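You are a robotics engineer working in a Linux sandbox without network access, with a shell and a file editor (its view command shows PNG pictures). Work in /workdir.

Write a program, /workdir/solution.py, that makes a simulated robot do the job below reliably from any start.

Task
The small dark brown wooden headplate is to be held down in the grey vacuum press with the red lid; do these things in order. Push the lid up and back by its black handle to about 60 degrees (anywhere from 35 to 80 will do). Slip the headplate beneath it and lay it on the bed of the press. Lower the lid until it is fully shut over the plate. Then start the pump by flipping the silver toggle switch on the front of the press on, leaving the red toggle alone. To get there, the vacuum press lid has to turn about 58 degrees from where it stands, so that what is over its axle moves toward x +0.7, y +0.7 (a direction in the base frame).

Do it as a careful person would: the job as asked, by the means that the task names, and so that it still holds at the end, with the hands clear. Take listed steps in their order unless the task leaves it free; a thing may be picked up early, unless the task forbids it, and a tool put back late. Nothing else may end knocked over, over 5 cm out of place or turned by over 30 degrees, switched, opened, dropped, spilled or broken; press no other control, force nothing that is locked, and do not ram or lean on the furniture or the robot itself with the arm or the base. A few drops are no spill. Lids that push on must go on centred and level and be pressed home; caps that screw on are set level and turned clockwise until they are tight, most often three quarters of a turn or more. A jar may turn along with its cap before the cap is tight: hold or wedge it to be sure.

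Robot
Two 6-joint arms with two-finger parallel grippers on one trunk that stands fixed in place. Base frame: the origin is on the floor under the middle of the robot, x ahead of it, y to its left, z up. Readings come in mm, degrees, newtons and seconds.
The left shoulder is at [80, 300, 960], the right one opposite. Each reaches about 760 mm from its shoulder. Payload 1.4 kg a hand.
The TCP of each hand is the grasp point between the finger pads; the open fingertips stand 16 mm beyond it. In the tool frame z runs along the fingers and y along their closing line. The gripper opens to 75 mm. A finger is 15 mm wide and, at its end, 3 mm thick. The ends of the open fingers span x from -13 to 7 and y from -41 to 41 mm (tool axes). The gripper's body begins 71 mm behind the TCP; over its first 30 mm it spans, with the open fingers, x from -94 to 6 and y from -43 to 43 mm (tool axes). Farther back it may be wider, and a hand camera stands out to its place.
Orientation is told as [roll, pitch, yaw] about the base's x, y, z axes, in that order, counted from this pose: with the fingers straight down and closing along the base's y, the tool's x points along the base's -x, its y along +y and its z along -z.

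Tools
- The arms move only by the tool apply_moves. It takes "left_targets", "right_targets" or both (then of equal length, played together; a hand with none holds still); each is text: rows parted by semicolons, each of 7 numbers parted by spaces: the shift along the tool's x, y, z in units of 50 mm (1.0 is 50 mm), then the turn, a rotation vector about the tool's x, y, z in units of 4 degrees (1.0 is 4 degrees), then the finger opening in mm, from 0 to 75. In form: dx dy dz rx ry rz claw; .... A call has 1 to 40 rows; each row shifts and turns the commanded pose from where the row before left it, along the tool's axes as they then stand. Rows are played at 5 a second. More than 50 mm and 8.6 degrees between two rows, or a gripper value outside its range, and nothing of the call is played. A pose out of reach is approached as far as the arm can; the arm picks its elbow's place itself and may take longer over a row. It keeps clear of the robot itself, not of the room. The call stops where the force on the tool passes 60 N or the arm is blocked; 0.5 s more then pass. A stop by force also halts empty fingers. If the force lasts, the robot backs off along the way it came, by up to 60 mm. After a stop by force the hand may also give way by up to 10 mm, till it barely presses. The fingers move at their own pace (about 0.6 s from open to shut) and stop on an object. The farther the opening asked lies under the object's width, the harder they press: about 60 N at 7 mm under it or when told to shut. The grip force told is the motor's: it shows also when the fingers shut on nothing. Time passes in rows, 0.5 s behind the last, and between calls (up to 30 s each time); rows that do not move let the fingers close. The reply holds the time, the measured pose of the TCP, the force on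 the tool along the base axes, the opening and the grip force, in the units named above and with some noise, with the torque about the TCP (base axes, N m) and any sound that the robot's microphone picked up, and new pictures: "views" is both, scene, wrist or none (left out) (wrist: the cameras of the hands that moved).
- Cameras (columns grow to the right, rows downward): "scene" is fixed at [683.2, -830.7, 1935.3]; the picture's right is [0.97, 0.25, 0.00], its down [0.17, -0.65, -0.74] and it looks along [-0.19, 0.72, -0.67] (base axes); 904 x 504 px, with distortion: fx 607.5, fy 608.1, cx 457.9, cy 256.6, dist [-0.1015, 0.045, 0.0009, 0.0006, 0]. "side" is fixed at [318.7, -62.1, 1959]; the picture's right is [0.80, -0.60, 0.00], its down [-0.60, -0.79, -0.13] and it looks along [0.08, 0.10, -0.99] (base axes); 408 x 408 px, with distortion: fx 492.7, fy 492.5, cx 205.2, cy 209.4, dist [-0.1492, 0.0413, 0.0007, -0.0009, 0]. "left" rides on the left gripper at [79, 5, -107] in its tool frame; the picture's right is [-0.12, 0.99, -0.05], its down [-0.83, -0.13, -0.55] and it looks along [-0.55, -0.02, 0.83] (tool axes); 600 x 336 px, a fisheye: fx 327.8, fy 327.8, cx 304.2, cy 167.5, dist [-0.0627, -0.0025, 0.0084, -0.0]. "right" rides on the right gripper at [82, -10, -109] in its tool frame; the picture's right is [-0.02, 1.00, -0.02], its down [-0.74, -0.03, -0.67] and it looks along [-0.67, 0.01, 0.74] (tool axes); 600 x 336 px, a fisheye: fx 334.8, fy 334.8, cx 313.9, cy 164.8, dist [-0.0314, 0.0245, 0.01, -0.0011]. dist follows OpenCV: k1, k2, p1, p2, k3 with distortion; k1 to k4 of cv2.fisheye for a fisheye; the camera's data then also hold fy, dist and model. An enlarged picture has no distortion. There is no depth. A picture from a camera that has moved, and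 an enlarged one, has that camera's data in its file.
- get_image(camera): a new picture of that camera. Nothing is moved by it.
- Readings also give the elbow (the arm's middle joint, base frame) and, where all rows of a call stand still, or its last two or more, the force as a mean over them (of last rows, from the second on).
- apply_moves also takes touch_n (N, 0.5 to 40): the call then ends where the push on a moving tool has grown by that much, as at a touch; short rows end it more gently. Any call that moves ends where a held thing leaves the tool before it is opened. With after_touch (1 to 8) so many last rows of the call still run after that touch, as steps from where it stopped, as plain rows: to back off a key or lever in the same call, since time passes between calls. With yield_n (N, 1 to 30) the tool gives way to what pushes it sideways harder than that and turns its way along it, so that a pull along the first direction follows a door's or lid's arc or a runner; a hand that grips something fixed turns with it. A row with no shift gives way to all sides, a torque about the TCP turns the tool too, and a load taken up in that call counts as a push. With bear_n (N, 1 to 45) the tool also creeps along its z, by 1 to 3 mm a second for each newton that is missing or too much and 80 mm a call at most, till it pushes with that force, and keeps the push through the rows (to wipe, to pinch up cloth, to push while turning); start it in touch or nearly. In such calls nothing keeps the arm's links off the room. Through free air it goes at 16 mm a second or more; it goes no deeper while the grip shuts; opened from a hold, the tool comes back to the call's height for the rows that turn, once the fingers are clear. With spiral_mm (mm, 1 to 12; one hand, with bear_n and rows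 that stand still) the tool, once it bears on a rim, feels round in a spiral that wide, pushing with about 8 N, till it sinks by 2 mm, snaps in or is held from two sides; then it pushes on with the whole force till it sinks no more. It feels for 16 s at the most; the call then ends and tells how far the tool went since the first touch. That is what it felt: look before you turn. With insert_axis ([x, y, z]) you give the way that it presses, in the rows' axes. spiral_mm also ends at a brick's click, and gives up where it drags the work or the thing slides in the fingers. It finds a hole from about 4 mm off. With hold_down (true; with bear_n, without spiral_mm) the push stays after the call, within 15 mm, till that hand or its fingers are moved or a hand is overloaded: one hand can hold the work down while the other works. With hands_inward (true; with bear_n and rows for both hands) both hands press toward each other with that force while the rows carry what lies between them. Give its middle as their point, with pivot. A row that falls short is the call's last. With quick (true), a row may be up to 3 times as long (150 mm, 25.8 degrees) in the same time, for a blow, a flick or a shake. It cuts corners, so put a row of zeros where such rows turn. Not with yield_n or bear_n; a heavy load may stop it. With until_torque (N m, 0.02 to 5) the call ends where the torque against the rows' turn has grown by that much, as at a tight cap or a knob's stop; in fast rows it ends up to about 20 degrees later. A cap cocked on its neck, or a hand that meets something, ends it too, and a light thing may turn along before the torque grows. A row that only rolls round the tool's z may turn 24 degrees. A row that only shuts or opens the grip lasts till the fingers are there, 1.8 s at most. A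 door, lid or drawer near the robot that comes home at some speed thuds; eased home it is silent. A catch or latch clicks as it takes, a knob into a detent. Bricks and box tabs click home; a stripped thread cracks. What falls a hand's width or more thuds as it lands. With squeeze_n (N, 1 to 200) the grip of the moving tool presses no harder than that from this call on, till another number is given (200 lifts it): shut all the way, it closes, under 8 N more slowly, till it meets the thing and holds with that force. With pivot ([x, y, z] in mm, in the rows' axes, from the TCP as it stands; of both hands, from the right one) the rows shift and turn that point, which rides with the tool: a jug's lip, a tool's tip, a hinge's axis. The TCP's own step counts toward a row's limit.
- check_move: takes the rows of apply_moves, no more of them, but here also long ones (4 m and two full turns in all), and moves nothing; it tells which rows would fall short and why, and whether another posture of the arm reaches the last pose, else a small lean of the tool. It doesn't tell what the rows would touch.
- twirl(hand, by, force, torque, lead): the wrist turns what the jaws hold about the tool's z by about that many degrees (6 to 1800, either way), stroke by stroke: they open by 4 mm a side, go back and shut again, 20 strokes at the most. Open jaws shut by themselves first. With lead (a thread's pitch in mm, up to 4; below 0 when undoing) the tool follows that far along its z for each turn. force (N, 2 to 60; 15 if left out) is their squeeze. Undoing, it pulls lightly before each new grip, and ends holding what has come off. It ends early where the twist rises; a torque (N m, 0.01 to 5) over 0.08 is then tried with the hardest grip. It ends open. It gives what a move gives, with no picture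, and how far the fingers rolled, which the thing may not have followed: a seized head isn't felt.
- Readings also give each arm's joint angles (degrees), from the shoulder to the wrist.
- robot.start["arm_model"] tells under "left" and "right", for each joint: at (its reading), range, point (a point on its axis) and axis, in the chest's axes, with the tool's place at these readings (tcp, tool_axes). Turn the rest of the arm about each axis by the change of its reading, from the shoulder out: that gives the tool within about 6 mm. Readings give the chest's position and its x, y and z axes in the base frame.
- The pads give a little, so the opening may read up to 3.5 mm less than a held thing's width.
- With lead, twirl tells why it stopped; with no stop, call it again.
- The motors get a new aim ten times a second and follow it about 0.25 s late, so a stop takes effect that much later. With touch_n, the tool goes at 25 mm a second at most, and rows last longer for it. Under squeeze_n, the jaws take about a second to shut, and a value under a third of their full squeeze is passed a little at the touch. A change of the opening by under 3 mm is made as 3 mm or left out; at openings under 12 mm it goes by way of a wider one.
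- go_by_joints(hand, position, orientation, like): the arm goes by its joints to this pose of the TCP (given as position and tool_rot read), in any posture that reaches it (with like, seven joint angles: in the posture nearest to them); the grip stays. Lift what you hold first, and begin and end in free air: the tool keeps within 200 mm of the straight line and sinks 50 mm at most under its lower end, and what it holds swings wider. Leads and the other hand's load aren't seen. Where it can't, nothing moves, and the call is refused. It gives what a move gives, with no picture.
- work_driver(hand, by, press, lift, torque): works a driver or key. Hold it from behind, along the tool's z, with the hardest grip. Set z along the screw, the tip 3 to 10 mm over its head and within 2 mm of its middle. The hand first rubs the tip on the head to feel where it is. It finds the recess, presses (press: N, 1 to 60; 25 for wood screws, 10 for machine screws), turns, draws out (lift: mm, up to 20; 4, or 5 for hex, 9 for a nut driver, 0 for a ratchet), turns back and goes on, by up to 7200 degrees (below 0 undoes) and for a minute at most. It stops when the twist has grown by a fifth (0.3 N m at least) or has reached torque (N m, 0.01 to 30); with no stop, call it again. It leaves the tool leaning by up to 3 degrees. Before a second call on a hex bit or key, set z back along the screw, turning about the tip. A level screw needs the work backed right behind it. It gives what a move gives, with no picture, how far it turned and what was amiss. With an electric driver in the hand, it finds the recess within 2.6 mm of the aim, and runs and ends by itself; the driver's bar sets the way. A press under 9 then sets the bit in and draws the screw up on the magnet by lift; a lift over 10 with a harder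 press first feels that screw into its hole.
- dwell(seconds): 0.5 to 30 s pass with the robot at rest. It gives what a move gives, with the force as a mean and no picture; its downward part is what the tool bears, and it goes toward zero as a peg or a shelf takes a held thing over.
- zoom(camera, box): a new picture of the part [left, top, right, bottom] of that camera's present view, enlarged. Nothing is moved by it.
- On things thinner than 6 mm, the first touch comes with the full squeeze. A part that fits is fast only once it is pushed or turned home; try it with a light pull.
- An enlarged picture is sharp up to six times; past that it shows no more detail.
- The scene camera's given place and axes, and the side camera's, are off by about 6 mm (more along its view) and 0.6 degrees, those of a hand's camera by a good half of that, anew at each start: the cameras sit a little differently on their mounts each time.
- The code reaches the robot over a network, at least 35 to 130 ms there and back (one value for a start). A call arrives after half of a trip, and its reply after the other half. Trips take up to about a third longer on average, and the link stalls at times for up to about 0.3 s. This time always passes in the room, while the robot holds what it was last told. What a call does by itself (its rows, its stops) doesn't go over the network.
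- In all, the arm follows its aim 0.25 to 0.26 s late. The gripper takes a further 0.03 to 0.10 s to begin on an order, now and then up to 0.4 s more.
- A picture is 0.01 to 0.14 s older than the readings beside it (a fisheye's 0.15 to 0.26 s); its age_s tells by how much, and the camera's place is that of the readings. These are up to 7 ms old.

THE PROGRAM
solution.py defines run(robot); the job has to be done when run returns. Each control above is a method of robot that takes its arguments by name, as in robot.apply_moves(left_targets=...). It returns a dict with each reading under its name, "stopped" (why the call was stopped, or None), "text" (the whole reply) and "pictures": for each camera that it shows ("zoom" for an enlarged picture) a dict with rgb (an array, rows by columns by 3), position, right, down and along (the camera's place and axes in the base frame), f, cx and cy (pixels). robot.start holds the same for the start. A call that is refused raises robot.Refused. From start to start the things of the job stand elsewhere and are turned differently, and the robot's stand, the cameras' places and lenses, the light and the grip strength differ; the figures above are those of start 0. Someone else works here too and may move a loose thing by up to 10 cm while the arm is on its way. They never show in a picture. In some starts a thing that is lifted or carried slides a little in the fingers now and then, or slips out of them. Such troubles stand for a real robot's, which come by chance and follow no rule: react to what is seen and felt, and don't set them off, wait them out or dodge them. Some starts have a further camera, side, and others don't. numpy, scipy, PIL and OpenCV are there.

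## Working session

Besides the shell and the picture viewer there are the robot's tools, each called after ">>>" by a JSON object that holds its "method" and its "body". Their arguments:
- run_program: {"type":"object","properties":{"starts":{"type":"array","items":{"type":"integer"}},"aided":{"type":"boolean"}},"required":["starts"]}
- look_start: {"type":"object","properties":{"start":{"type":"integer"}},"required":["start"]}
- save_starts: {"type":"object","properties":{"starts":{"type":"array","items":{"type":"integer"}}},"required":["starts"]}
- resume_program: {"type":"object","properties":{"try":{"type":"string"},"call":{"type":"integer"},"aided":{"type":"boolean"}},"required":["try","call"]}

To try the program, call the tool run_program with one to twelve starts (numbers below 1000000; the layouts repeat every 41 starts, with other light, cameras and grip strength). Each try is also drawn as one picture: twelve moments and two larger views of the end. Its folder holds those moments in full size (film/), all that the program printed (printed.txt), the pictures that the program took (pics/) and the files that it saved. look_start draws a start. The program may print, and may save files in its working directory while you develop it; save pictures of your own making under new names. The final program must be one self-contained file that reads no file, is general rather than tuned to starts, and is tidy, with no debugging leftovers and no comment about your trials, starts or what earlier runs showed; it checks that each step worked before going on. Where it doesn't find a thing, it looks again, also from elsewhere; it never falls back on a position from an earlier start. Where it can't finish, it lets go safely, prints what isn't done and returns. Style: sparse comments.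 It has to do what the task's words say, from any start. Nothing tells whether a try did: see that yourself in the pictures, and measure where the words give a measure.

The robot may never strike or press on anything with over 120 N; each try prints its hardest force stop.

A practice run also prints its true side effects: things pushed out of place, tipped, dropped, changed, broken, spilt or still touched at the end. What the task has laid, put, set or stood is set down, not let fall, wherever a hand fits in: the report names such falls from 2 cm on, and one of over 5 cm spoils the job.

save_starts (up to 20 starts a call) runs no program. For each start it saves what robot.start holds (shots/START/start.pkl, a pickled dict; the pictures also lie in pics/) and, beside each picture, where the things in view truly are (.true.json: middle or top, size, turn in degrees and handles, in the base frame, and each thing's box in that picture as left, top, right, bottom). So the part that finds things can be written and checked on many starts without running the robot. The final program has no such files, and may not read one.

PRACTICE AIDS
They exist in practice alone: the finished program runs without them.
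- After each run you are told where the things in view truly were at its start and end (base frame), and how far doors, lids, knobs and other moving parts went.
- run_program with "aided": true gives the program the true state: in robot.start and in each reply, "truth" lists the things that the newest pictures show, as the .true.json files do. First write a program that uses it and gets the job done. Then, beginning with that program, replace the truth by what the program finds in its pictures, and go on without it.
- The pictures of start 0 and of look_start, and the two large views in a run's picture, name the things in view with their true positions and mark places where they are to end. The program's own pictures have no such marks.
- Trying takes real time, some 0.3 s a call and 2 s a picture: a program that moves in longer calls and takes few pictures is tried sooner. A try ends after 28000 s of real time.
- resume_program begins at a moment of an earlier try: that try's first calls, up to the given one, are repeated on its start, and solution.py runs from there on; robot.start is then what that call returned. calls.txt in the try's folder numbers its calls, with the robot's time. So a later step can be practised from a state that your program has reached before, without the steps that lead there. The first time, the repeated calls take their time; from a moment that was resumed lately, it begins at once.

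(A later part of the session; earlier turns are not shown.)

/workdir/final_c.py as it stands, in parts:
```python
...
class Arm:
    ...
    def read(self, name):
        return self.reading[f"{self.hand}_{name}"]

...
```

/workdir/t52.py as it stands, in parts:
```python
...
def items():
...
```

>>> {"method": "run_program", "body": {"starts": [410,411,412,413,414,415,416,417,418,419,420], "aided": false}}

```text
start 410: the program ran to its end; ended at 326 s after 182 calls; force stops 0; side effects: none; picture: runs/048_start410/film.png
truly, at the start (base frame, mm): vacuum press lid middle [633.0, 39.0, 1002.0], turned to -0.0 degrees (shut 0.0, open 95.0); walnut headplate middle [398.0, 194.0, 864.0], turned 167.0 degrees; vacuum press bed top [635.0, 40.0, 971.0], turned -48.0 degrees; vacuum press pump switch middle [438.0, 39.0, 902.0], turned to -0.0 degrees (shut 0.0, open 50.0); vacuum press vent valve middle [491.0, -21.0, 902.0], turned to -0.0 degrees (shut 0.0, open 50.0); vacuum press diaphragm middle [635.0, 40.0, 996.0], slid to -0.0 (shut 0.0, open 20.0)
truly, at the end (base frame, mm): vacuum press lid middle [633.0, 39.0, 1002.0], turned to 0.0 degrees (shut 0.0, open 95.0); walnut headplate middle [615.0, 46.0, 978.0], turned -169.0 degrees; vacuum press bed top [635.0, 40.0, 971.0], turned -48.0 degrees; vacuum press pump switch middle [438.0, 39.0, 917.0], turned to 50.0 degrees (shut 0.0, open 50.0); vacuum press vent valve middle [491.0, -21.0, 902.0], turned to -0.0 degrees (shut 0.0, open 50.0)
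truly, parts that move: vacuum press lid turns from 0 (shut) to 95 (open) degrees: -0 at the start, -0 to 53 on the way, 0 at the end; vacuum press pump switch turns from 0 (shut) to 50 (open) degrees: -0 at the start, -0 to 50 on the way, 50 at the end; vacuum press vent valve turns from 0 (shut) to 50 (open) degrees: -0 at the start, -0 to -0 on the way, -0 at the end; vacuum press diaphragm slides from 0 (shut) to 20 (open) mm: -0 at the start, -0 to -0 on the way, -0 at the end
Trying again: the left hand slipped off.
Done: the headplate is in the shut press and the pump is on.

start 411: the program ran to its end; ended at 570 s after 300 calls; force stops 0; side effects: none; picture: runs/048_start411/film.png
truly, at the start (base frame, mm): vacuum press lid middle [697.0, 204.0, 998.0], turned to -0.0 degrees (shut 0.0, open 95.0); walnut headplate middle [538.0, 396.0, 860.0], turned 56.0 degrees; vacuum press bed top [698.0, 205.0, 967.0], turned -47.0 degrees; vacuum press pump switch middle [501.0, 199.0, 898.0], turned to -0.0 degrees (shut 0.0, open 50.0); vacuum press vent valve middle [556.0, 141.0, 898.0], turned to -0.0 degrees (shut 0.0, open 50.0); vacuum press diaphragm middle [698.0, 205.0, 991.0], slid to -0.0 (shut 0.0, open 20.0)
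truly, at the end (base frame, mm): vacuum press lid middle [697.0, 204.0, 998.0], turned to 0.0 degrees (shut 0.0, open 95.0); walnut headplate middle [689.0, 216.0, 974.0], turned 33.0 degrees; vacuum press bed top [698.0, 205.0, 967.0], turned -47.0 degrees; vacuum press pump switch middle [501.0, 199.0, 912.0], turned to 50.0 degrees (shut 0.0, open 50.0); vacuum press vent valve middle [556.0, 141.0, 898.0], turned to -0.0 degrees (shut 0.0, open 50.0)
truly, parts that move: vacuum press lid turns from 0 (shut) to 95 (open) degrees: -0 at the start, -0 to 51 on the way, 0 at the end; vacuum press pump switch turns from 0 (shut) to 50 (open) degrees: -0 at the start, -0 to 50 on the way, 50 at the end; vacuum press vent valve turns from 0 (shut) to 50 (open) degrees: -0 at the start, -0 to -0 on the way, -0 at the end; vacuum press diaphragm slides from 0 (shut) to 20 (open) mm: -0 at the start, -0 to 8.8 on the way, 8.8 at the end
Trying again: the headplate is not seen where it was.
Done: the headplate is in the shut press and the pump is on.

start 412: the program ran to its end; ended at 404 s after 215 calls; force stops 0; side effects: none; picture: runs/048_start412/film.png
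truly, at the start (base frame, mm): vacuum press lid middle [595.0, -138.0, 998.0], turned to -0.0 degrees (shut 0.0, open 95.0); walnut headplate middle [453.0, 121.0, 860.0], turned 134.0 degrees; vacuum press bed top [596.0, -138.0, 967.0], turned -84.0 degrees; vacuum press pump switch middle [436.0, -24.0, 898.0], turned to -0.0 degrees (shut 0.0, open 50.0); vacuum press vent valve middle [444.0, -104.0, 898.0], turned to -0.0 degrees (shut 0.0, open 50.0); vacuum press diaphragm middle [596.0, -138.0, 992.0], slid to -0.0 (shut 0.0, open 20.0)
truly, at the end (base frame, mm): vacuum press lid middle [595.0, -138.0, 998.0], turned to 0.0 degrees (shut 0.0, open 95.0); walnut headplate middle [587.0, -123.0, 974.0], turned 156.0 degrees; vacuum press bed top [596.0, -138.0, 967.0], turned -84.0 degrees; vacuum press pump switch middle [436.0, -24.0, 912.0], turned to 50.0 degrees (shut 0.0, open 50.0); vacuum press vent valve middle [444.0, -104.0, 898.0], turned to -0.0 degrees (shut 0.0, open 50.0); vacuum press diaphragm middle [596.0, -138.0, 983.0], slid to 8.5 (shut 0.0, open 20.0)
truly, parts that move: vacuum press lid turns from 0 (shut) to 95 (open) degrees: -0 at the start, -0 to 56.1 on the way, 0 at the end; vacuum press pump switch turns from 0 (shut) to 50 (open) degrees: -0 at the start, -0 to 50 on the way, 50 at the end; vacuum press vent valve turns from 0 (shut) to 50 (open) degrees: -0 at the start, -0 to -0 on the way, -0 at the end; vacuum press diaphragm slides from 0 (shut) to 20 (open) mm: -0 at the start, -0 to 8.5 on the way, 8.5 at the end
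Done: the headplate is in the shut press and the pump is on.

start 413: the program ran to its end; ended at 376 s after 221 calls; force stops 0; side effects: none; picture: runs/048_start413/film.png
truly, at the start (base frame, mm): vacuum press lid middle [655.0, 324.0, 997.0], turned to -0.0 degrees (shut 0.0, open 95.0); walnut headplate middle [476.0, 532.0, 859.0], turned 12.0 degrees; vacuum press bed top [656.0, 325.0, 966.0], turned -38.0 degrees; vacuum press pump switch middle [462.0, 289.0, 896.0], turned to -0.0 degrees (shut 0.0, open 50.0); vacuum press vent valve middle [525.0, 240.0, 896.0], turned to -0.0 degrees (shut 0.0, open 50.0); vacuum press diaphragm middle [656.0, 325.0, 990.0], slid to -0.0 (shut 0.0, open 20.0)
truly, at the end (base frame, mm): vacuum press lid middle [655.0, 324.0, 997.0], turned to 0.0 degrees (shut 0.0, open 95.0); walnut headplate middle [663.0, 322.0, 973.0], turned 42.0 degrees; vacuum press bed top [656.0, 325.0, 966.0], turned -38.0 degrees; vacuum press pump switch middle [462.0, 289.0, 911.0], turned to 50.0 degrees (shut 0.0, open 50.0); vacuum press vent valve middle [525.0, 240.0, 896.0], turned to -0.0 degrees (shut 0.0, open 50.0)
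truly, parts that move: vacuum press lid turns from 0 (shut) to 95 (open) degrees: -0 at the start, -0 to 55 on the way, 0 at the end; vacuum press pump switch turns from 0 (shut) to 50 (open) degrees: -0 at the start, -0 to 50 on the way, 50 at the end; vacuum press vent valve turns from 0 (shut) to 50 (open) degrees: -0 at the start, -0 to -0 on the way, -0 at the end; vacuum press diaphragm slides from 0 (shut) to 20 (open) mm: -0 at the start, -0 to 8.5 on the way, 8.5 at the end
Done: the headplate is in the shut press and the pump is on.

start 414: the program ran to its end; ended at 530 s after 269 calls; force stops 0; side effects: none; picture: runs/048_start414/film.png
truly, at the start (base frame, mm): vacuum press lid middle [768.0, 1.0, 1001.0], turned to -0.0 degrees (shut 0.0, open 95.0); walnut headplate middle [668.0, 274.0, 863.0], turned -62.0 degrees; vacuum press bed top [770.0, 2.0, 970.0], turned -51.0 degrees; vacuum press pump switch middle [573.0, 10.0, 901.0], turned to -0.0 degrees (shut 0.0, open 50.0); vacuum press vent valve middle [624.0, -52.0, 901.0], turned to -0.0 degrees (shut 0.0, open 50.0)
truly, at the end (base frame, mm): vacuum press lid middle [768.0, 1.0, 1001.0], turned to 0.0 degrees (shut 0.0, open 95.0); walnut headplate middle [741.0, -6.0, 977.0], turned 39.0 degrees; vacuum press bed top [770.0, 2.0, 970.0], turned -51.0 degrees; vacuum press pump switch middle [573.0, 10.0, 915.0], turned to 50.0 degrees (shut 0.0, open 50.0)
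truly, parts that move: vacuum press lid turns from 0 (shut) to 95 (open) degrees: -0 at the start, -0 to 38.2 on the way, 0 at the end; vacuum press pump switch turns from 0 (shut) to 50 (open) degrees: -0 at the start, -0 to 50 on the way, 50 at the end; vacuum press vent valve turns from 0 (shut) to 50 (open) degrees: -0 at the start, -0 to -0 on the way, -0 at the end; vacuum press diaphragm slides from 0 (shut) to 20 (open) mm: -0 at the start, -0 to -0 on the way, -0 at the end
Trying again: the headplate is not seen where it was.
Trying again: the right hand slipped off.
Trying again: the lid has moved.
Done: the headplate is in the shut press and the pump is on.

start 415: the program ran to its end; ended at 367 s after 199 calls; force stops 0; side effects: none; picture: runs/048_start415/film.png
truly, at the start (base frame, mm): vacuum press lid middle [382.0, 661.0, 1003.0], turned to -0.0 degrees (shut 0.0, open 95.0); walnut headplate middle [86.0, 705.0, 865.0], turned -51.0 degrees; vacuum press bed top [382.0, 663.0, 972.0], turned 0.0 degrees; vacuum press pump switch middle [251.0, 515.0, 903.0], turned to -0.0 degrees (shut 0.0, open 50.0); vacuum press vent valve middle [331.0, 515.0, 903.0], turned to -0.0 degrees (shut 0.0, open 50.0)
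truly, at the end (base frame, mm): vacuum press lid middle [382.0, 661.0, 1003.0], turned to 0.0 degrees (shut 0.0, open 95.0); walnut headplate middle [384.0, 653.0, 979.0], turned -90.0 degrees; vacuum press bed top [382.0, 663.0, 972.0], turned 0.0 degrees; vacuum press pump switch middle [251.0, 515.0, 918.0], turned to 50.0 degrees (shut 0.0, open 50.0); vacuum press vent valve middle [331.0, 515.0, 903.0], turned to -0.0 degrees (shut 0.0, open 50.0)
truly, parts that move: vacuum press lid turns from 0 (shut) to 95 (open) degrees: -0 at the start, -0 to 59.4 on the way, 0 at the end; vacuum press pump switch turns from 0 (shut) to 50 (open) degrees: -0 at the start, -0 to 50 on the way, 50 at the end; vacuum press vent valve turns from 0 (shut) to 50 (open) degrees: -0 at the start, -0 to -0 on the way, -0 at the end; vacuum press diaphragm slides from 0 (shut) to 20 (open) mm: -0 at the start, -0 to -0 on the way, -0 at the end
Done: the headplate is in the shut press and the pump is on.

start 416: the program ran to its end; ended at 422 s after 236 calls; force stops 0; side effects: none; picture: runs/048_start416/film.png
truly, at the start (base frame, mm): vacuum press lid middle [636.0, 382.0, 1013.0], turned to -0.0 degrees (shut 0.0, open 95.0); walnut headplate middle [370.0, 518.0, 875.0], turned -23.0 degrees; vacuum press bed top [636.0, 384.0, 982.0], turned -2.0 degrees; vacuum press pump switch middle [500.0, 241.0, 912.0], turned to -0.0 degrees (shut 0.0, open 50.0); vacuum press vent valve middle [580.0, 238.0, 912.0], turned to -0.0 degrees (shut 0.0, open 50.0)
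truly, at the end (base frame, mm): vacuum press lid middle [636.0, 382.0, 1013.0], turned to 0.0 degrees (shut 0.0, open 95.0); walnut headplate middle [623.0, 403.0, 989.0], turned 56.0 degrees; vacuum press bed top [636.0, 384.0, 982.0], turned -2.0 degrees; vacuum press pump switch middle [500.0, 241.0, 927.0], turned to 50.0 degrees (shut 0.0, open 50.0); vacuum press vent valve middle [580.0, 238.0, 912.0], turned to -0.0 degrees (shut 0.0, open 50.0)
truly, parts that move: vacuum press lid turns from 0 (shut) to 95 (open) degrees: -0 at the start, -0 to 59 on the way, 0 at the end; vacuum press pump switch turns from 0 (shut) to 50 (open) degrees: -0 at the start, -0 to 50 on the way, 50 at the end; vacuum press vent valve turns from 0 (shut) to 50 (open) degrees: -0 at the start, -0 to -0 on the way, -0 at the end; vacuum press diaphragm slides from 0 (shut) to 20 (open) mm: -0 at the start, -0 to -0 on the way, -0 at the end
Done: the headplate is in the shut press and the pump is on.

start 417: the program ran to its end; ended at 348 s after 193 calls; force stops 0; side effects: none; picture: runs/048_start417/film.png
truly, at the start (base frame, mm): vacuum press lid middle [655.0, -132.0, 996.0], turned to -0.0 degrees (shut 0.0, open 95.0); walnut headplate middle [551.0, 184.0, 858.0], turned -146.0 degrees; vacuum press bed top [657.0, -132.0, 965.0], turned -87.0 degrees; vacuum press pump switch middle [502.0, -11.0, 896.0], turned to -0.0 degrees (shut 0.0, open 50.0); vacuum press vent valve middle [507.0, -91.0, 896.0], turned to -0.0 degrees (shut 0.0, open 50.0); vacuum press diaphragm middle [657.0, -132.0, 990.0], slid to -0.0 (shut 0.0, open 20.0)
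truly, at the end (base frame, mm): vacuum press lid middle [655.0, -132.0, 996.0], turned to 0.0 degrees (shut 0.0, open 95.0); walnut headplate middle [648.0, -130.0, 972.0], turned -177.0 degrees; vacuum press bed top [657.0, -132.0, 965.0], turned -87.0 degrees; vacuum press pump switch middle [502.0, -11.0, 911.0], turned to 50.0 degrees (shut 0.0, open 50.0); vacuum press vent valve middle [507.0, -91.0, 896.0], turned to -0.0 degrees (shut 0.0, open 50.0); vacuum press diaphragm middle [657.0, -132.0, 981.0], slid to 8.5 (shut 0.0, open 20.0)
truly, parts that move: vacuum press lid turns from 0 (shut) to 95 (open) degrees: -0 at the start, -0 to 50 on the way, 0 at the end; vacuum press pump switch turns from 0 (shut) to 50 (open) degrees: -0 at the start, -0 to 50 on the way, 50 at the end; vacuum press vent valve turns from 0 (shut) to 50 (open) degrees: -0 at the start, -0 to -0 on the way, -0 at the end; vacuum press diaphragm slides from 0 (shut) to 20 (open) mm: -0 at the start, -0 to 8.5 on the way, 8.5 at the end
Done: the headplate is in the shut press and the pump is on.

start 418: the program ran to its end; ended at 491 s after 273 calls; force stops 0; side effects: none; picture: runs/048_start418/film.png
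truly, at the start (base frame, mm): vacuum press lid middle [808.0, 291.0, 1004.0], turned to -0.0 degrees (shut 0.0, open 95.0); walnut headplate middle [690.0, 562.0, 866.0], turned 115.0 degrees; vacuum press bed top [809.0, 293.0, 973.0], turned -44.0 degrees; vacuum press pump switch middle [613.0, 277.0, 904.0], turned to -0.0 degrees (shut 0.0, open 50.0); vacuum press vent valve middle [670.0, 221.0, 904.0], turned to -0.0 degrees (shut 0.0, open 50.0)
truly, at the end (base frame, mm): vacuum press lid middle [808.0, 291.0, 1004.0], turned to 0.0 degrees (shut 0.0, open 95.0); walnut headplate middle [748.0, 332.0, 980.0], turned -145.0 degrees; vacuum press bed top [809.0, 293.0, 973.0], turned -44.0 degrees; vacuum press pump switch middle [613.0, 277.0, 918.0], turned to 50.0 degrees (shut 0.0, open 50.0)
truly, parts that move: vacuum press lid turns from 0 (shut) to 95 (open) degrees: -0 at the start, -0 to 38.4 on the way, 0 at the end; vacuum press pump switch turns from 0 (shut) to 50 (open) degrees: -0 at the start, -0 to 50 on the way, 50 at the end; vacuum press vent valve turns from 0 (shut) to 50 (open) degrees: -0 at the start, -0 to -0 on the way, -0 at the end; vacuum press diaphragm slides from 0 (shut) to 20 (open) mm: -0 at the start, -0 to -0 on the way, -0 at the end
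Done: the headplate is in the shut press and the pump is on.

start 419: the program ran to its end; ended at 376 s after 220 calls; force stops 0; side effects: none; picture: runs/048_start419/film.png
truly, at the start (base frame, mm): vacuum press lid middle [658.0, -340.0, 1008.0], turned to -0.0 degrees (shut 0.0, open 95.0); walnut headplate middle [567.0, -66.0, 870.0], turned -19.0 degrees; vacuum press bed top [660.0, -340.0, 977.0], turned -87.0 degrees; vacuum press pump switch middle [505.0, -218.0, 907.0], turned to -0.0 degrees (shut 0.0, open 50.0); vacuum press vent valve middle [510.0, -298.0, 907.0], turned to -0.0 degrees (shut 0.0, open 50.0)
truly, at the end (base frame, mm): vacuum press lid middle [658.0, -340.0, 1008.0], turned to 0.0 degrees (shut 0.0, open 95.0); walnut headplate middle [661.0, -340.0, 984.0], turned 3.0 degrees; vacuum press bed top [660.0, -340.0, 977.0], turned -87.0 degrees; vacuum press pump switch middle [505.0, -218.0, 922.0], turned to 50.0 degrees (shut 0.0, open 50.0); vacuum press vent valve middle [510.0, -298.0, 907.0], turned to -0.0 degrees (shut 0.0, open 50.0)
truly, parts that move: vacuum press lid turns from 0 (shut) to 95 (open) degrees: -0 at the start, -0 to 51.9 on the way, 0 at the end; vacuum press pump switch turns from 0 (shut) to 50 (open) degrees: -0 at the start, -0 to 50 on the way, 50 at the end; vacuum press vent valve turns from 0 (shut) to 50 (open) degrees: -0 at the start, -0 to -0 on the way, -0 at the end; vacuum press diaphragm slides from 0 (shut) to 20 (open) mm: -0 at the start, -0 to -0 on the way, -0 at the end
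Done: the headplate is in the shut press and the pump is on.

start 420: the program ran to its end; ended at 660 s after 319 calls; force stops 0; side effects: none; picture: runs/048_start420/film.png
truly, at the start (base frame, mm): vacuum press lid middle [595.0, -380.0, 1012.0], turned to -0.0 degrees (shut 0.0, open 95.0); walnut headplate middle [639.0, -130.0, 874.0], turned 179.0 degrees; vacuum press bed top [597.0, -381.0, 981.0], turned -97.0 degrees; vacuum press pump switch middle [465.0, -235.0, 912.0], turned to -0.0 degrees (shut 0.0, open 50.0); vacuum press vent valve middle [456.0, -314.0, 912.0], turned to -0.0 degrees (shut 0.0, open 50.0)
truly, at the end (base frame, mm): vacuum press lid middle [595.0, -380.0, 1012.0], turned to 0.0 degrees (shut 0.0, open 95.0); walnut headplate middle [601.0, -381.0, 988.0], turned 175.0 degrees; vacuum press bed top [597.0, -381.0, 981.0], turned -97.0 degrees; vacuum press pump switch middle [465.0, -235.0, 927.0], turned to 50.0 degrees (shut 0.0, open 50.0); vacuum press vent valve middle [456.0, -314.0, 912.0], turned to -0.0 degrees (shut 0.0, open 50.0)
truly, parts that move: vacuum press lid turns from 0 (shut) to 95 (open) degrees: -0 at the start, -0 to 54.1 on the way, 0 at the end; vacuum press pump switch turns from 0 (shut) to 50 (open) degrees: -0 at the start, -0 to 50 on the way, 50 at the end; vacuum press vent valve turns from 0 (shut) to 50 (open) degrees: -0 at the start, -0 to -0 on the way, -0 at the end; vacuum press diaphragm slides from 0 (shut) to 20 (open) mm: -0 at the start, -0 to -0 on the way, -0 at the end
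Done: the headplate is in the shut press and the pump is on.
```

```bash
cd /workdir && ./mk z_dbg && grep -c "_log" solution.py
```

```text
20
```

>>> {"method": "run_program", "body": {"starts": [410,414], "aided": true}}

```text
start 410: the program ran to its end; ended at 346 s after 201 calls; force stops 0; side effects: none; picture: runs/049_start410/film.png
truly, at the start (base frame, mm): vacuum press lid middle [633.0, 39.0, 1002.0], turned to -0.0 degrees (shut 0.0, open 95.0); walnut headplate middle [398.0, 194.0, 864.0], turned 167.0 degrees; vacuum press bed top [635.0, 40.0, 971.0], turned -48.0 degrees; vacuum press pump switch middle [438.0, 39.0, 902.0], turned to -0.0 degrees (shut 0.0, open 50.0); vacuum press vent valve middle [491.0, -21.0, 902.0], turned to -0.0 degrees (shut 0.0, open 50.0); vacuum press diaphragm middle [635.0, 40.0, 996.0], slid to -0.0 (shut 0.0, open 20.0)
truly, at the end (base frame, mm): vacuum press lid middle [633.0, 39.0, 1002.0], turned to 0.0 degrees (shut 0.0, open 95.0); walnut headplate middle [604.0, 58.0, 978.0], turned -158.0 degrees; vacuum press bed top [635.0, 40.0, 971.0], turned -48.0 degrees; vacuum press pump switch middle [438.0, 39.0, 917.0], turned to 50.0 degrees (shut 0.0, open 50.0); vacuum press vent valve middle [491.0, -21.0, 902.0], turned to -0.0 degrees (shut 0.0, open 50.0)
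truly, parts that move: vacuum press lid turns from 0 (shut) to 95 (open) degrees: -0 at the start, -0 to 50.7 on the way, 0 at the end; vacuum press pump switch turns from 0 (shut) to 50 (open) degrees: -0 at the start, -0 to 50 on the way, 50 at the end; vacuum press vent valve turns from 0 (shut) to 50 (open) degrees: -0 at the start, -0 to -0 on the way, -0 at the end; vacuum press diaphragm slides from 0 (shut) to 20 (open) mm: -0 at the start, -0 to -0 on the way, -0 at the end
Done: the headplate is in the shut press and the pump is on.

start 414: the program ran to its end; ended at 490 s after 248 calls; force stops 0; side effects: none; picture: runs/049_start414/film.png
truly, at the start (base frame, mm): vacuum press lid middle [768.0, 1.0, 1001.0], turned to -0.0 degrees (shut 0.0, open 95.0); walnut headplate middle [668.0, 274.0, 863.0], turned -62.0 degrees; vacuum press bed top [770.0, 2.0, 970.0], turned -51.0 degrees; vacuum press pump switch middle [573.0, 10.0, 901.0], turned to -0.0 degrees (shut 0.0, open 50.0); vacuum press vent valve middle [624.0, -52.0, 901.0], turned to -0.0 degrees (shut 0.0, open 50.0)
truly, at the end (base frame, mm): vacuum press lid middle [768.0, 1.0, 1001.0], turned to 0.0 degrees (shut 0.0, open 95.0); walnut headplate middle [713.0, 47.0, 977.0], turned 39.0 degrees; vacuum press bed top [770.0, 2.0, 970.0], turned -51.0 degrees; vacuum press pump switch middle [573.0, 10.0, 915.0], turned to 50.0 degrees (shut 0.0, open 50.0)
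truly, parts that move: vacuum press lid turns from 0 (shut) to 95 (open) degrees: -0 at the start, -0 to 38.5 on the way, 0 at the end; vacuum press pump switch turns from 0 (shut) to 50 (open) degrees: -0 at the start, -0 to 50 on the way, 50 at the end; vacuum press vent valve turns from 0 (shut) to 50 (open) degrees: -0 at the start, -0 to -0 on the way, -0 at the end; vacuum press diaphragm slides from 0 (shut) to 20 (open) mm: -0 at the start, -0 to -0 on the way, -0 at the end
Done: the headplate is in the shut press and the pump is on.
```

```bash
cd /workdir && ./mk && cmp solution.py final_c.py && python t66.py 49; for s in 410 414; do echo == $s; awk '{c=substr($4,1,1); if(c==p){n++}else{if(p!="")printf "%s%d@%d ",p,n,t; n=1;p=c;t=$2}}END{print p n}' runs/048_start$s/calls.txt; done; grep "_LID\|PUMP\|LOAD\|stroke" runs/049_start410/dbg.txt | cut -c1-110
```

```text
049_start414 [ 38.4   8.    3.    5.  -90. ] high 1.1 deep -1.2 sink [0.5 3.2 3.3 3.6] [5.8, 6.1, 6.1, 6.1, 6.1] ok
== 410
g2@0 z2@4 a2@7 z2@9 a2@17 d1@21 g1@21 a1@27 d1@28 g1@28 a4@30 d1@43 g1@43 a1@44 d1@45 g1@45 a40@46 d1@116 g1@116 z4@116 a2@127 z1@128 a3@146 d1@149 g1@149 a2@152 d1@153 g1@154 a8@155 d1@163 g1@163 d1@164 a2@174 d1@182 g1@182 d1@183 a9@184 z2@192 a2@202 z3@205 a4@211 d1@224 g1@224 a1@225 d1@226 g1@226 a24@228 z2@261 a4@264 d1@277 g1@277 a1@279 d1@280 g1@280 a19@283 d1@311 g1@312 z1@312 a2
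== 414
g2@0 z2@3 a2@6 z2@8 a2@17 d1@22 g1@22 a1@25 d1@26 g1@26 a4@31 d1@46 g1@46 a3@47 d1@50 g1@50 a31@51 d1@107 g1@107 z4@108 a2@120 z1@123 a1@139 d1@140 g1@140 a1@145 d1@146 g1@146 z2@146 a1@154 z1@154 a4@172 d1@177 g1@178 a2@180 d1@182 g1@182 a17@185 d1@202 g1@202 d1@203 a2@212 d1@219 g1@219 d1@220 a8@221 z2@229 a1@239 z1@239 a4@257 d1@266 g1@266 z2@267 a2@277 z1@282 a9@299 d1@312 g1@312 a4@314 d1@318 g1@318 a6@320 d1@328 g1@328 d1@329 a2@340 d1@349 g1@349 d1@350 a10@351 z2@361 a2@370 z3@374 a4@379 d1@392 g1@392 a2@394 d1@396 g1@396 a26@397 z2@437 a5@441 d1@446 g1@446 z2@447 a8@457 d1@479 g1@479 a2@482 d1@484 g1@484 a21@487 d1@515 g1@515 z1@517 a2
  6   8.4 OPEN_LID cpu 5  [lid -0.0 sw -0 pl [ -75.4  271.4 -107. ] 126]
  8   8.4  stroke left [ 53.7   8.   39.  -65.   90. ] [  0.   8.  14. -25.  90.] 13.0
  8   8.4  stroke left [ -0.   8.  -3. -25.  90.] [ 52.   8.  42. -65.  90.] 16.4
 15  27.2  stroke left [ 53.7  16.   45.  -65.   90. ] [  0.  16.  15. -25.  90.] 15.2
 15  27.2  stroke left [ -0.1   0.   -3.  -25.   90. ] [ 52.   0.  42. -65.  90.] 15.4
 69 114.6 OPEN_LID cpu 10  [lid 50.5 sw -0 pl [ -75.4  271.4 -107. ] 126]
 71 114.6 LOAD_PLATE cpu 11  [lid 50.5 sw -0 pl [ -75.4  271.4 -107. ] 126]
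109 190.5 LOAD_PLATE cpu 27  [lid 50.5 sw -0 pl [-10.6  33.2   7. ] 161]
114 204.2 SHUT_LID cpu 30  [lid 50.5 sw -0 pl [-10.6  33.2   7. ] 161]
116 204.2  stroke left [ 50.7   8.   54.  -70.   90. ] [  0.   8.   9. -20.  90.] 13.1
166 283.1 SHUT_LID cpu 32  [lid -0.0 sw -0 pl [-10.6  33.2   7. ] 161]
168 283.1 START_PUMP cpu 33  [lid -0.0 sw -0 pl [-10.6  33.2   7. ] 161]
```

View /workdir/runs/048_start410/film.png

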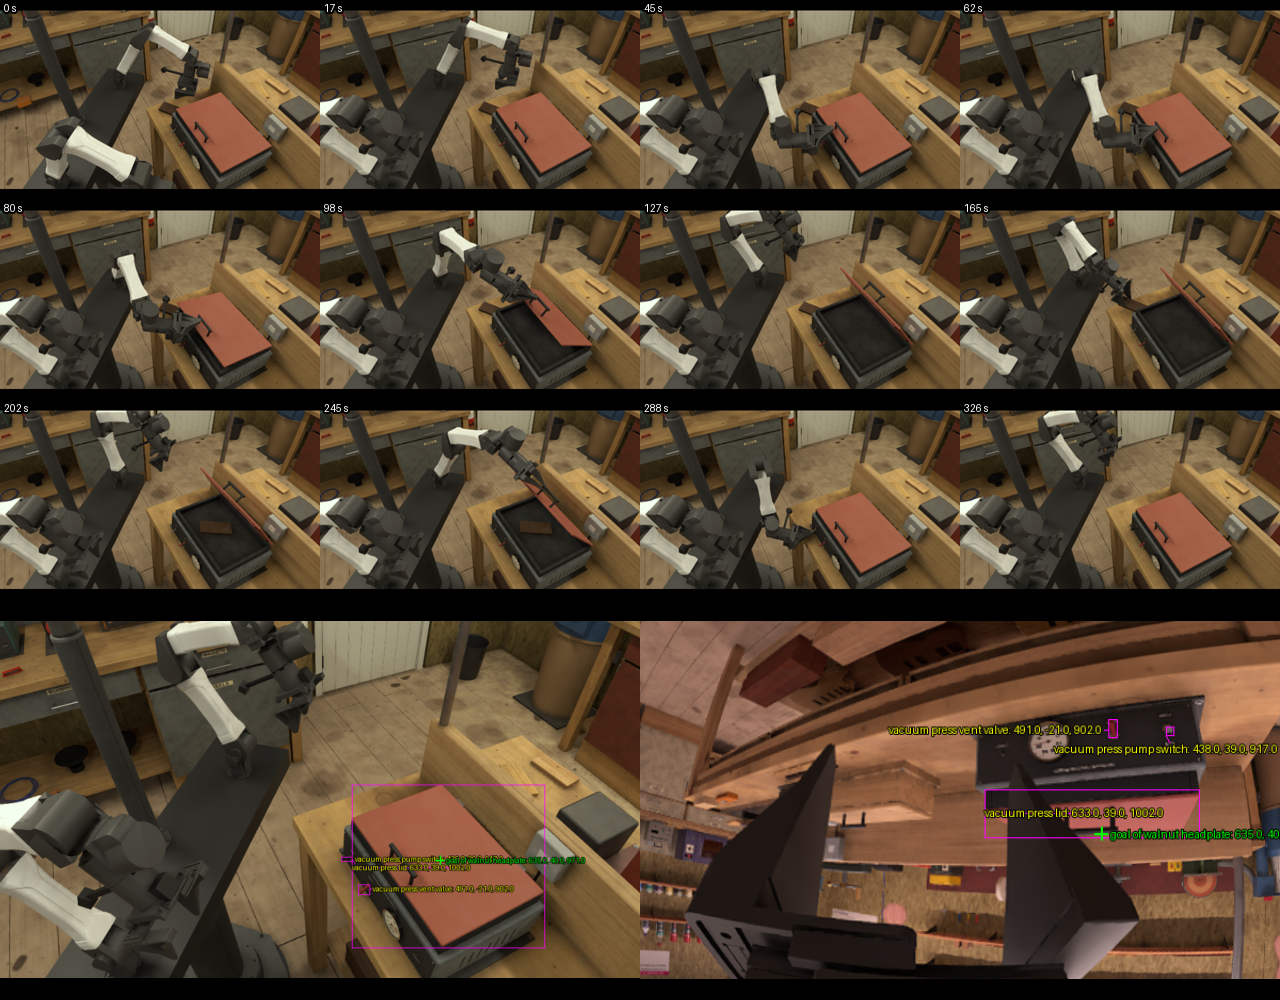

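```bash
cd /workdir && cat > t67.py <<'E'
import re,glob,sys,collections
C=collections.Counter()
for f in sorted(glob.glob('runs/0[345]*/dbg.txt')):
    L=open(f).read().split('\n');shut=False;gap=None;end=None;thud=False;st=None
    for i,l in enumerate(L):
        if 'SHUT_LID' in l and not shut: shut=True;continue
        if not shut: continue
        if 'stroke' in l: st=l
        m=re.search(r'grip \((\S+),\) (\S+)',l)
        if m and gap is None: gap=float(m[1])
        if 'BACK_OFF' in l: end='back';break
        if 'SHUT_LID' in l or 'START_PUMP' in l: end='ok';break
    if gap: C[gap,end]+=1
    if gap and end!='ok': print(f[5:-8],gap,re.sub(' +',' ',st),L[i][-60:])
print(sorted(C.items()))
E
python t67.py; ls runs/048_start410/pics | grep left.png | tr '\n' ' '; grep -n " 22[46]\.. s get" runs/048_start410/calls.txt
```

```text
039_start68 10.0 156 324.5 stroke right [55.5 0. 27. 0. 90. ] [ 0. 0. 17. 0. 90.] 9.9 5 BACK_OFF cpu 66  [lid 47.9 sw -0 pl [-10.7  -0.6   7. ] 0]
044_start254 5.5 231 415.7 stroke left [ 39.4 16. 12. -50. 90. ] [ 0. 16. -3. -20. 90.] 13.7 .6 BACK_OFF cpu 66  [lid 25.5 sw -0 pl [-9.3 72.6  7. ] 171]
046_start254 5.5 189 356.6 stroke left [ 36.8 8. 12. -50. 90. ] [ 0. 8. -3. -20. 90.] 11.5 0 BACK_OFF cpu 58  [lid 26.7 sw -0 pl [-0.6 88.   7. ] -180]
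[((5.5, 'back'), 2), ((5.5, 'ok'), 19), ((10.0, 'back'), 1), ((10.0, 'ok'), 7), ((14.5, 'ok'), 1)]
000_left.png 014_left.png 018_left.png 025_left.png 029_left.png 083_left.png 097_left.png 101_left.png 112_left.png 119_left.png 145_left.png 148_left.png 184_left.png 187_left.png 210_left.png 120:120 224.2 s get_image
123:123 226.8 s get_image
```

>>> {"method": "run_program", "body": {"starts": [421,422,423,424,425,426,427,428,429,430], "aided": false}}

```text
start 421: the program ran to its end; ended at 468 s after 256 calls; force stops 0; side effects: none; picture: runs/050_start421/film.png
truly, at the start (base frame, mm): vacuum press lid middle [625.0, -308.0, 1014.0], turned to -0.0 degrees (shut 0.0, open 95.0); walnut headplate middle [500.0, -50.0, 876.0], turned -76.0 degrees; vacuum press bed top [627.0, -308.0, 983.0], turned -84.0 degrees
truly, at the end (base frame, mm): vacuum press lid middle [625.0, -308.0, 1014.0], turned to 0.0 degrees (shut 0.0, open 95.0); walnut headplate middle [631.0, -309.0, 990.0], turned 6.0 degrees; vacuum press bed top [627.0, -308.0, 983.0], turned -84.0 degrees; vacuum press pump switch middle [466.0, -194.0, 929.0], turned to 50.0 degrees (shut 0.0, open 50.0); vacuum press vent valve middle [474.0, -273.0, 914.0], turned to -0.0 degrees (shut 0.0, open 50.0); vacuum press diaphragm middle [627.0, -308.0, 999.0], slid to 8.5 (shut 0.0, open 20.0)
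truly, parts that move: vacuum press lid turns from 0 (shut) to 95 (open) degrees: -0 at the start, -0 to 51.4 on the way, 0 at the end; vacuum press pump switch turns from 0 (shut) to 50 (open) degrees: -0 at the start, -0 to 50 on the way, 50 at the end; vacuum press vent valve turns from 0 (shut) to 50 (open) degrees: -0 at the start, -0 to -0 on the way, -0 at the end; vacuum press diaphragm slides from 0 (shut) to 20 (open) mm: -0 at the start, -0 to 8.5 on the way, 8.5 at the end
Done: the headplate is in the shut press and the pump is on.

start 422: the program ran to its end; ended at 359 s after 204 calls; force stops 0; side effects: none; picture: runs/050_start422/film.png
truly, at the start (base frame, mm): vacuum press lid middle [609.0, -380.0, 1011.0], turned to -0.0 degrees (shut 0.0, open 95.0); walnut headplate middle [611.0, -99.0, 873.0], turned -178.0 degrees; vacuum press bed top [610.0, -380.0, 980.0], turned -95.0 degrees; vacuum press pump switch middle [475.0, -237.0, 911.0], turned to -0.0 degrees (shut 0.0, open 50.0); vacuum press vent valve middle [468.0, -317.0, 911.0], turned to -0.0 degrees (shut 0.0, open 50.0)
truly, at the end (base frame, mm): vacuum press lid middle [609.0, -380.0, 1011.0], turned to 0.0 degrees (shut 0.0, open 95.0); walnut headplate middle [613.0, -383.0, 987.0], turned 176.0 degrees; vacuum press bed top [610.0, -380.0, 980.0], turned -95.0 degrees; vacuum press pump switch middle [475.0, -237.0, 926.0], turned to 50.0 degrees (shut 0.0, open 50.0); vacuum press vent valve middle [468.0, -317.0, 911.0], turned to -0.0 degrees (shut 0.0, open 50.0)
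truly, parts that move: vacuum press lid turns from 0 (shut) to 95 (open) degrees: -0 at the start, -0 to 54.6 on the way, 0 at the end; vacuum press pump switch turns from 0 (shut) to 50 (open) degrees: -0 at the start, -0 to 50 on the way, 50 at the end; vacuum press vent valve turns from 0 (shut) to 50 (open) degrees: -0 at the start, -0 to -0 on the way, -0 at the end; vacuum press diaphragm slides from 0 (shut) to 20 (open) mm: -0 at the start, -0 to -0 on the way, -0 at the end
Done: the headplate is in the shut press and the pump is on.

start 423: the program ran to its end; ended at 411 s after 216 calls; force stops 0; side effects: none; picture: runs/050_start423/film.png
truly, at the start (base frame, mm): vacuum press lid middle [566.0, -534.0, 1014.0], turned to -0.0 degrees (shut 0.0, open 95.0); walnut headplate middle [725.0, -323.0, 876.0], turned 130.0 degrees; vacuum press bed top [568.0, -535.0, 983.0], turned -135.0 degrees; vacuum press pump switch middle [555.0, -338.0, 914.0], turned to -0.0 degrees (shut 0.0, open 50.0); vacuum press vent valve middle [498.0, -395.0, 914.0], turned to -0.0 degrees (shut 0.0, open 50.0)
truly, at the end (base frame, mm): vacuum press lid middle [566.0, -534.0, 1014.0], turned to 0.0 degrees (shut 0.0, open 95.0); walnut headplate middle [569.0, -538.0, 990.0], turned 136.0 degrees; vacuum press bed top [568.0, -535.0, 983.0], turned -135.0 degrees; vacuum press pump switch middle [555.0, -338.0, 928.0], turned to 50.0 degrees (shut 0.0, open 50.0); vacuum press vent valve middle [498.0, -395.0, 914.0], turned to -0.0 degrees (shut 0.0, open 50.0)
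truly, parts that move: vacuum press lid turns from 0 (shut) to 95 (open) degrees: -0 at the start, -0 to 54.1 on the way, 0 at the end; vacuum press pump switch turns from 0 (shut) to 50 (open) degrees: -0 at the start, -0 to 50 on the way, 50 at the end; vacuum press vent valve turns from 0 (shut) to 50 (open) degrees: -0 at the start, -0 to -0 on the way, -0 at the end; vacuum press diaphragm slides from 0 (shut) to 20 (open) mm: -0 at the start, -0 to -0 on the way, -0 at the end
Trying again: the headplate slipped.
Done: the headplate is in the shut press and the pump is on.

start 424: the program ran to its end; ended at 396 s after 244 calls; force stops 0; side effects: none; picture: runs/050_start424/film.png
truly, at the start (base frame, mm): vacuum press lid middle [658.0, -418.0, 1008.0], turned to -0.0 degrees (shut 0.0, open 95.0); walnut headplate middle [706.0, -130.0, 870.0], turned -175.0 degrees; vacuum press bed top [659.0, -418.0, 977.0], turned -93.0 degrees; vacuum press pump switch middle [518.0, -281.0, 907.0], turned to -0.0 degrees (shut 0.0, open 50.0); vacuum press vent valve middle [514.0, -361.0, 907.0], turned to -0.0 degrees (shut 0.0, open 50.0); vacuum press diaphragm middle [659.0, -418.0, 1001.0], slid to -0.0 (shut 0.0, open 20.0)
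truly, at the end (base frame, mm): vacuum press lid middle [658.0, -418.0, 1008.0], turned to 0.0 degrees (shut 0.0, open 95.0); walnut headplate middle [649.0, -419.0, 984.0], turned 178.0 degrees; vacuum press bed top [659.0, -418.0, 977.0], turned -93.0 degrees; vacuum press pump switch middle [518.0, -281.0, 922.0], turned to 50.0 degrees (shut 0.0, open 50.0); vacuum press vent valve middle [514.0, -361.0, 907.0], turned to -0.0 degrees (shut 0.0, open 50.0)
truly, parts that move: vacuum press lid turns from 0 (shut) to 95 (open) degrees: -0 at the start, -0 to 49.2 on the way, 0 at the end; vacuum press pump switch turns from 0 (shut) to 50 (open) degrees: -0 at the start, -0 to 50 on the way, 50 at the end; vacuum press vent valve turns from 0 (shut) to 50 (open) degrees: -0 at the start, -0 to -0 on the way, -0 at the end; vacuum press diaphragm slides from 0 (shut) to 20 (open) mm: -0 at the start, -0 to -0 on the way, -0 at the end
Trying again: the right hand slipped off.
Done: the headplate is in the shut press and the pump is on.

start 425: the program ran to its end; ended at 346 s after 188 calls; force stops 0; side effects: none; picture: runs/050_start425/film.png
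truly, at the start (base frame, mm): vacuum press lid middle [530.0, 561.0, 1013.0], turned to -0.0 degrees (shut 0.0, open 95.0); walnut headplate middle [261.0, 570.0, 875.0], turned 5.0 degrees; vacuum press bed top [530.0, 563.0, 982.0], turned 0.0 degrees; vacuum press pump switch middle [399.0, 415.0, 913.0], turned to -0.0 degrees (shut 0.0, open 50.0); vacuum press vent valve middle [479.0, 415.0, 913.0], turned to -0.0 degrees (shut 0.0, open 50.0)
truly, at the end (base frame, mm): vacuum press lid middle [530.0, 561.0, 1013.0], turned to 0.0 degrees (shut 0.0, open 95.0); walnut headplate middle [532.0, 552.0, 989.0], turned 80.0 degrees; vacuum press bed top [530.0, 563.0, 982.0], turned 0.0 degrees; vacuum press pump switch middle [399.0, 415.0, 927.0], turned to 50.0 degrees (shut 0.0, open 50.0); vacuum press vent valve middle [479.0, 415.0, 913.0], turned to -0.0 degrees (shut 0.0, open 50.0)
truly, parts that move: vacuum press lid turns from 0 (shut) to 95 (open) degrees: -0 at the start, -0 to 58.8 on the way, 0 at the end; vacuum press pump switch turns from 0 (shut) to 50 (open) degrees: -0 at the start, -0 to 50 on the way, 50 at the end; vacuum press vent valve turns from 0 (shut) to 50 (open) degrees: -0 at the start, -0 to -0 on the way, -0 at the end; vacuum press diaphragm slides from 0 (shut) to 20 (open) mm: -0 at the start, -0 to -0 on the way, -0 at the end
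Done: the headplate is in the shut press and the pump is on.

start 426: the program ran to its end; ended at 381 s after 210 calls; force stops 0; side effects: none; picture: runs/050_start426/film.png
truly, at the start (base frame, mm): vacuum press lid middle [620.0, 327.0, 1001.0], turned to -0.0 degrees (shut 0.0, open 95.0); walnut headplate middle [434.0, 564.0, 862.0], turned -112.0 degrees; vacuum press bed top [621.0, 328.0, 970.0], turned -45.0 degrees; vacuum press pump switch middle [425.0, 315.0, 900.0], turned to -0.0 degrees (shut 0.0, open 50.0); vacuum press vent valve middle [482.0, 259.0, 900.0], turned to -0.0 degrees (shut 0.0, open 50.0); vacuum press diaphragm middle [621.0, 328.0, 994.0], slid to -0.0 (shut 0.0, open 20.0)
truly, at the end (base frame, mm): vacuum press lid middle [620.0, 327.0, 1001.0], turned to 0.0 degrees (shut 0.0, open 95.0); walnut headplate middle [621.0, 322.0, 976.0], turned -144.0 degrees; vacuum press bed top [621.0, 328.0, 970.0], turned -45.0 degrees; vacuum press pump switch middle [425.0, 315.0, 915.0], turned to 50.0 degrees (shut 0.0, open 50.0); vacuum press vent valve middle [482.0, 259.0, 900.0], turned to -0.0 degrees (shut 0.0, open 50.0)
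truly, parts that move: vacuum press lid turns from 0 (shut) to 95 (open) degrees: -0 at the start, -0 to 57.9 on the way, 0 at the end; vacuum press pump switch turns from 0 (shut) to 50 (open) degrees: -0 at the start, -0 to 50 on the way, 50 at the end; vacuum press vent valve turns from 0 (shut) to 50 (open) degrees: -0 at the start, -0 to -0 on the way, -0 at the end; vacuum press diaphragm slides from 0 (shut) to 20 (open) mm: -0 at the start, -0 to 8.5 on the way, 8.5 at the end
Trying again: the headplate is not seen where it was.
Done: the headplate is in the shut press and the pump is on.

start 427: the program ran to its end; ended at 427 s after 235 calls; force stops 0; side effects: none; picture: runs/050_start427/film.png
truly, at the start (base frame, mm): vacuum press lid middle [607.0, -342.0, 1006.0], turned to -0.0 degrees (shut 0.0, open 95.0); walnut headplate middle [615.0, -66.0, 868.0], turned -113.0 degrees; vacuum press bed top [608.0, -342.0, 975.0], turned -92.0 degrees; vacuum press pump switch middle [465.0, -207.0, 906.0], turned to -0.0 degrees (shut 0.0, open 50.0); vacuum press vent valve middle [462.0, -287.0, 906.0], turned to -0.0 degrees (shut 0.0, open 50.0)
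truly, at the end (base frame, mm): vacuum press lid middle [607.0, -342.0, 1006.0], turned to 0.0 degrees (shut 0.0, open 95.0); walnut headplate middle [611.0, -338.0, 982.0], turned 179.0 degrees; vacuum press bed top [608.0, -342.0, 975.0], turned -92.0 degrees; vacuum press pump switch middle [465.0, -207.0, 920.0], turned to 50.0 degrees (shut 0.0, open 50.0); vacuum press vent valve middle [462.0, -287.0, 906.0], turned to -0.0 degrees (shut 0.0, open 50.0)
truly, parts that move: vacuum press lid turns from 0 (shut) to 95 (open) degrees: -0 at the start, -0 to 55.2 on the way, 0 at the end; vacuum press pump switch turns from 0 (shut) to 50 (open) degrees: -0 at the start, -0 to 50 on the way, 50 at the end; vacuum press vent valve turns from 0 (shut) to 50 (open) degrees: -0 at the start, -0 to -0 on the way, -0 at the end; vacuum press diaphragm slides from 0 (shut) to 20 (open) mm: -0 at the start, -0 to -0 on the way, -0 at the end
Done: the headplate is in the shut press and the pump is on.

start 428: the program ran to its end; ended at 486 s after 264 calls; force stops 0; side effects: none; picture: runs/050_start428/film.png
truly, at the start (base frame, mm): vacuum press lid middle [632.0, -376.0, 1003.0], turned to -0.0 degrees (shut 0.0, open 95.0); walnut headplate middle [599.0, -110.0, 864.0], turned 87.0 degrees; vacuum press bed top [633.0, -376.0, 972.0], turned -88.0 degrees; vacuum press pump switch middle [481.0, -250.0, 902.0], turned to -0.0 degrees (shut 0.0, open 50.0); vacuum press vent valve middle [484.0, -330.0, 902.0], turned to -0.0 degrees (shut 0.0, open 50.0); vacuum press diaphragm middle [633.0, -376.0, 996.0], slid to -0.0 (shut 0.0, open 20.0)
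truly, at the end (base frame, mm): vacuum press lid middle [632.0, -376.0, 1003.0], turned to 0.0 degrees (shut 0.0, open 95.0); walnut headplate middle [627.0, -378.0, 978.0], turned -178.0 degrees; vacuum press bed top [633.0, -376.0, 972.0], turned -88.0 degrees; vacuum press pump switch middle [481.0, -250.0, 917.0], turned to 50.0 degrees (shut 0.0, open 50.0); vacuum press vent valve middle [484.0, -330.0, 902.0], turned to -0.0 degrees (shut 0.0, open 50.0); vacuum press diaphragm middle [633.0, -376.0, 987.0], slid to 8.5 (shut 0.0, open 20.0)
truly, parts that move: vacuum press lid turns from 0 (shut) to 95 (open) degrees: -0 at the start, -0 to 53.5 on the way, 0 at the end; vacuum press pump switch turns from 0 (shut) to 50 (open) degrees: -0 at the start, -0 to 50 on the way, 50 at the end; vacuum press vent valve turns from 0 (shut) to 50 (open) degrees: -0 at the start, -0 to -0 on the way, -0 at the end; vacuum press diaphragm slides from 0 (shut) to 20 (open) mm: -0 at the start, -0 to 8.5 on the way, 8.5 at the end
Done: the headplate is in the shut press and the pump is on.

start 429: the program ran to its end; ended at 481 s after 267 calls; force stops 0; side effects: none; picture: runs/050_start429/film.png
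truly, at the start (base frame, mm): vacuum press lid middle [630.0, 84.0, 1005.0], turned to -0.0 degrees (shut 0.0, open 95.0); walnut headplate middle [479.0, 308.0, 867.0], turned 77.0 degrees; vacuum press bed top [631.0, 85.0, 974.0], turned -50.0 degrees; vacuum press pump switch middle [435.0, 90.0, 905.0], turned to -0.0 degrees (shut 0.0, open 50.0); vacuum press vent valve middle [486.0, 29.0, 905.0], turned to -0.0 degrees (shut 0.0, open 50.0); maple headplate middle [749.0, 411.0, 867.0], turned 159.0 degrees
truly, at the end (base frame, mm): vacuum press lid middle [630.0, 84.0, 1005.0], turned to 0.0 degrees (shut 0.0, open 95.0); walnut headplate middle [632.0, 86.0, 981.0], turned 31.0 degrees; vacuum press bed top [631.0, 85.0, 974.0], turned -50.0 degrees; vacuum press pump switch middle [435.0, 90.0, 920.0], turned to 50.0 degrees (shut 0.0, open 50.0); vacuum press vent valve middle [486.0, 29.0, 905.0], turned to -0.0 degrees (shut 0.0, open 50.0)
truly, parts that move: vacuum press lid turns from 0 (shut) to 95 (open) degrees: -0 at the start, -0 to 53.3 on the way, 0 at the end; vacuum press pump switch turns from 0 (shut) to 50 (open) degrees: -0 at the start, -0 to 50 on the way, 50 at the end; vacuum press vent valve turns from 0 (shut) to 50 (open) degrees: -0 at the start, -0 to -0 on the way, -0 at the end; vacuum press diaphragm slides from 0 (shut) to 20 (open) mm: -0 at the start, -0 to 8.5 on the way, 8.5 at the end
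Trying again: the headplate is not seen where it was.
Done: the headplate is in the shut press and the pump is on.

start 430: the program ran to its end; ended at 459 s after 267 calls; force stops 0; side effects: none; picture: runs/050_start430/film.png
truly, at the start (base frame, mm): vacuum press lid middle [726.0, -267.0, 1000.0], turned to -0.0 degrees (shut 0.0, open 95.0); walnut headplate middle [627.0, 20.0, 862.0], turned 12.0 degrees; vacuum press bed top [728.0, -267.0, 969.0], turned -86.0 degrees; vacuum press pump switch middle [571.0, -148.0, 900.0], turned to -0.0 degrees (shut 0.0, open 50.0); vacuum press vent valve middle [577.0, -228.0, 900.0], turned to -0.0 degrees (shut 0.0, open 50.0); vacuum press diaphragm middle [728.0, -267.0, 994.0], slid to -0.0 (shut 0.0, open 20.0)
truly, at the end (base frame, mm): vacuum press lid middle [726.0, -267.0, 1000.0], turned to 0.0 degrees (shut 0.0, open 95.0); walnut headplate middle [728.0, -271.0, 976.0], turned 4.0 degrees; vacuum press bed top [728.0, -267.0, 969.0], turned -86.0 degrees; vacuum press pump switch middle [571.0, -148.0, 915.0], turned to 50.0 degrees (shut 0.0, open 50.0); vacuum press vent valve middle [577.0, -228.0, 900.0], turned to -0.0 degrees (shut 0.0, open 50.0)
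truly, parts that move: vacuum press lid turns from 0 (shut) to 95 (open) degrees: -0 at the start, -0 to 49.6 on the way, 0 at the end; vacuum press pump switch turns from 0 (shut) to 50 (open) degrees: -0 at the start, -0 to 50 on the way, 50 at the end; vacuum press vent valve turns from 0 (shut) to 50 (open) degrees: -0 at the start, -0 to -0 on the way, -0 at the end; vacuum press diaphragm slides from 0 (shut) to 20 (open) mm: -0 at the start, -0 to 8.5 on the way, 8.5 at the end
Trying again: the headplate slipped.
Trying again: the headplate slipped.
Done: the headplate is in the shut press and the pump is on.
```

```bash
cd /workdir && cat > cl <<'E'
#!/bin/bash
awk '{c=substr($4,1,1); if(c==p){n++}else{if(p!=""&&p!="d")printf "%s%d@%d ",p,n,t; n=1;p=c;t=$2}}END{print p n}' runs/$1_start$2/calls.txt
E
chmod +x cl; ./cl 050 424; cmp solution.py final_c.py
```

```text
g2@0 z2@3 a2@6 z2@8 a2@15 g1@19 a1@23 g1@24 a5@28 g1@45 a1@46 g1@47 a37@48 g1@115 z4@116 a1@126 z1@126 a6@144 g1@152 a1@153 g1@154 a18@155 g1@171 a2@181 g1@185 a8@187 z2@194 a2@203 z4@204 a4@211 g1@221 a2@223 g1@225 a10@226 g1@235 a4@237 g1@240 a20@241 z2@274 a3@279 g1@282 a1@283 g1@285 a31@287 g1@349 z2@349 a4@352 g1@362 a1@364 g1@365 a15@368 g1@387 z1@388 a1
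```

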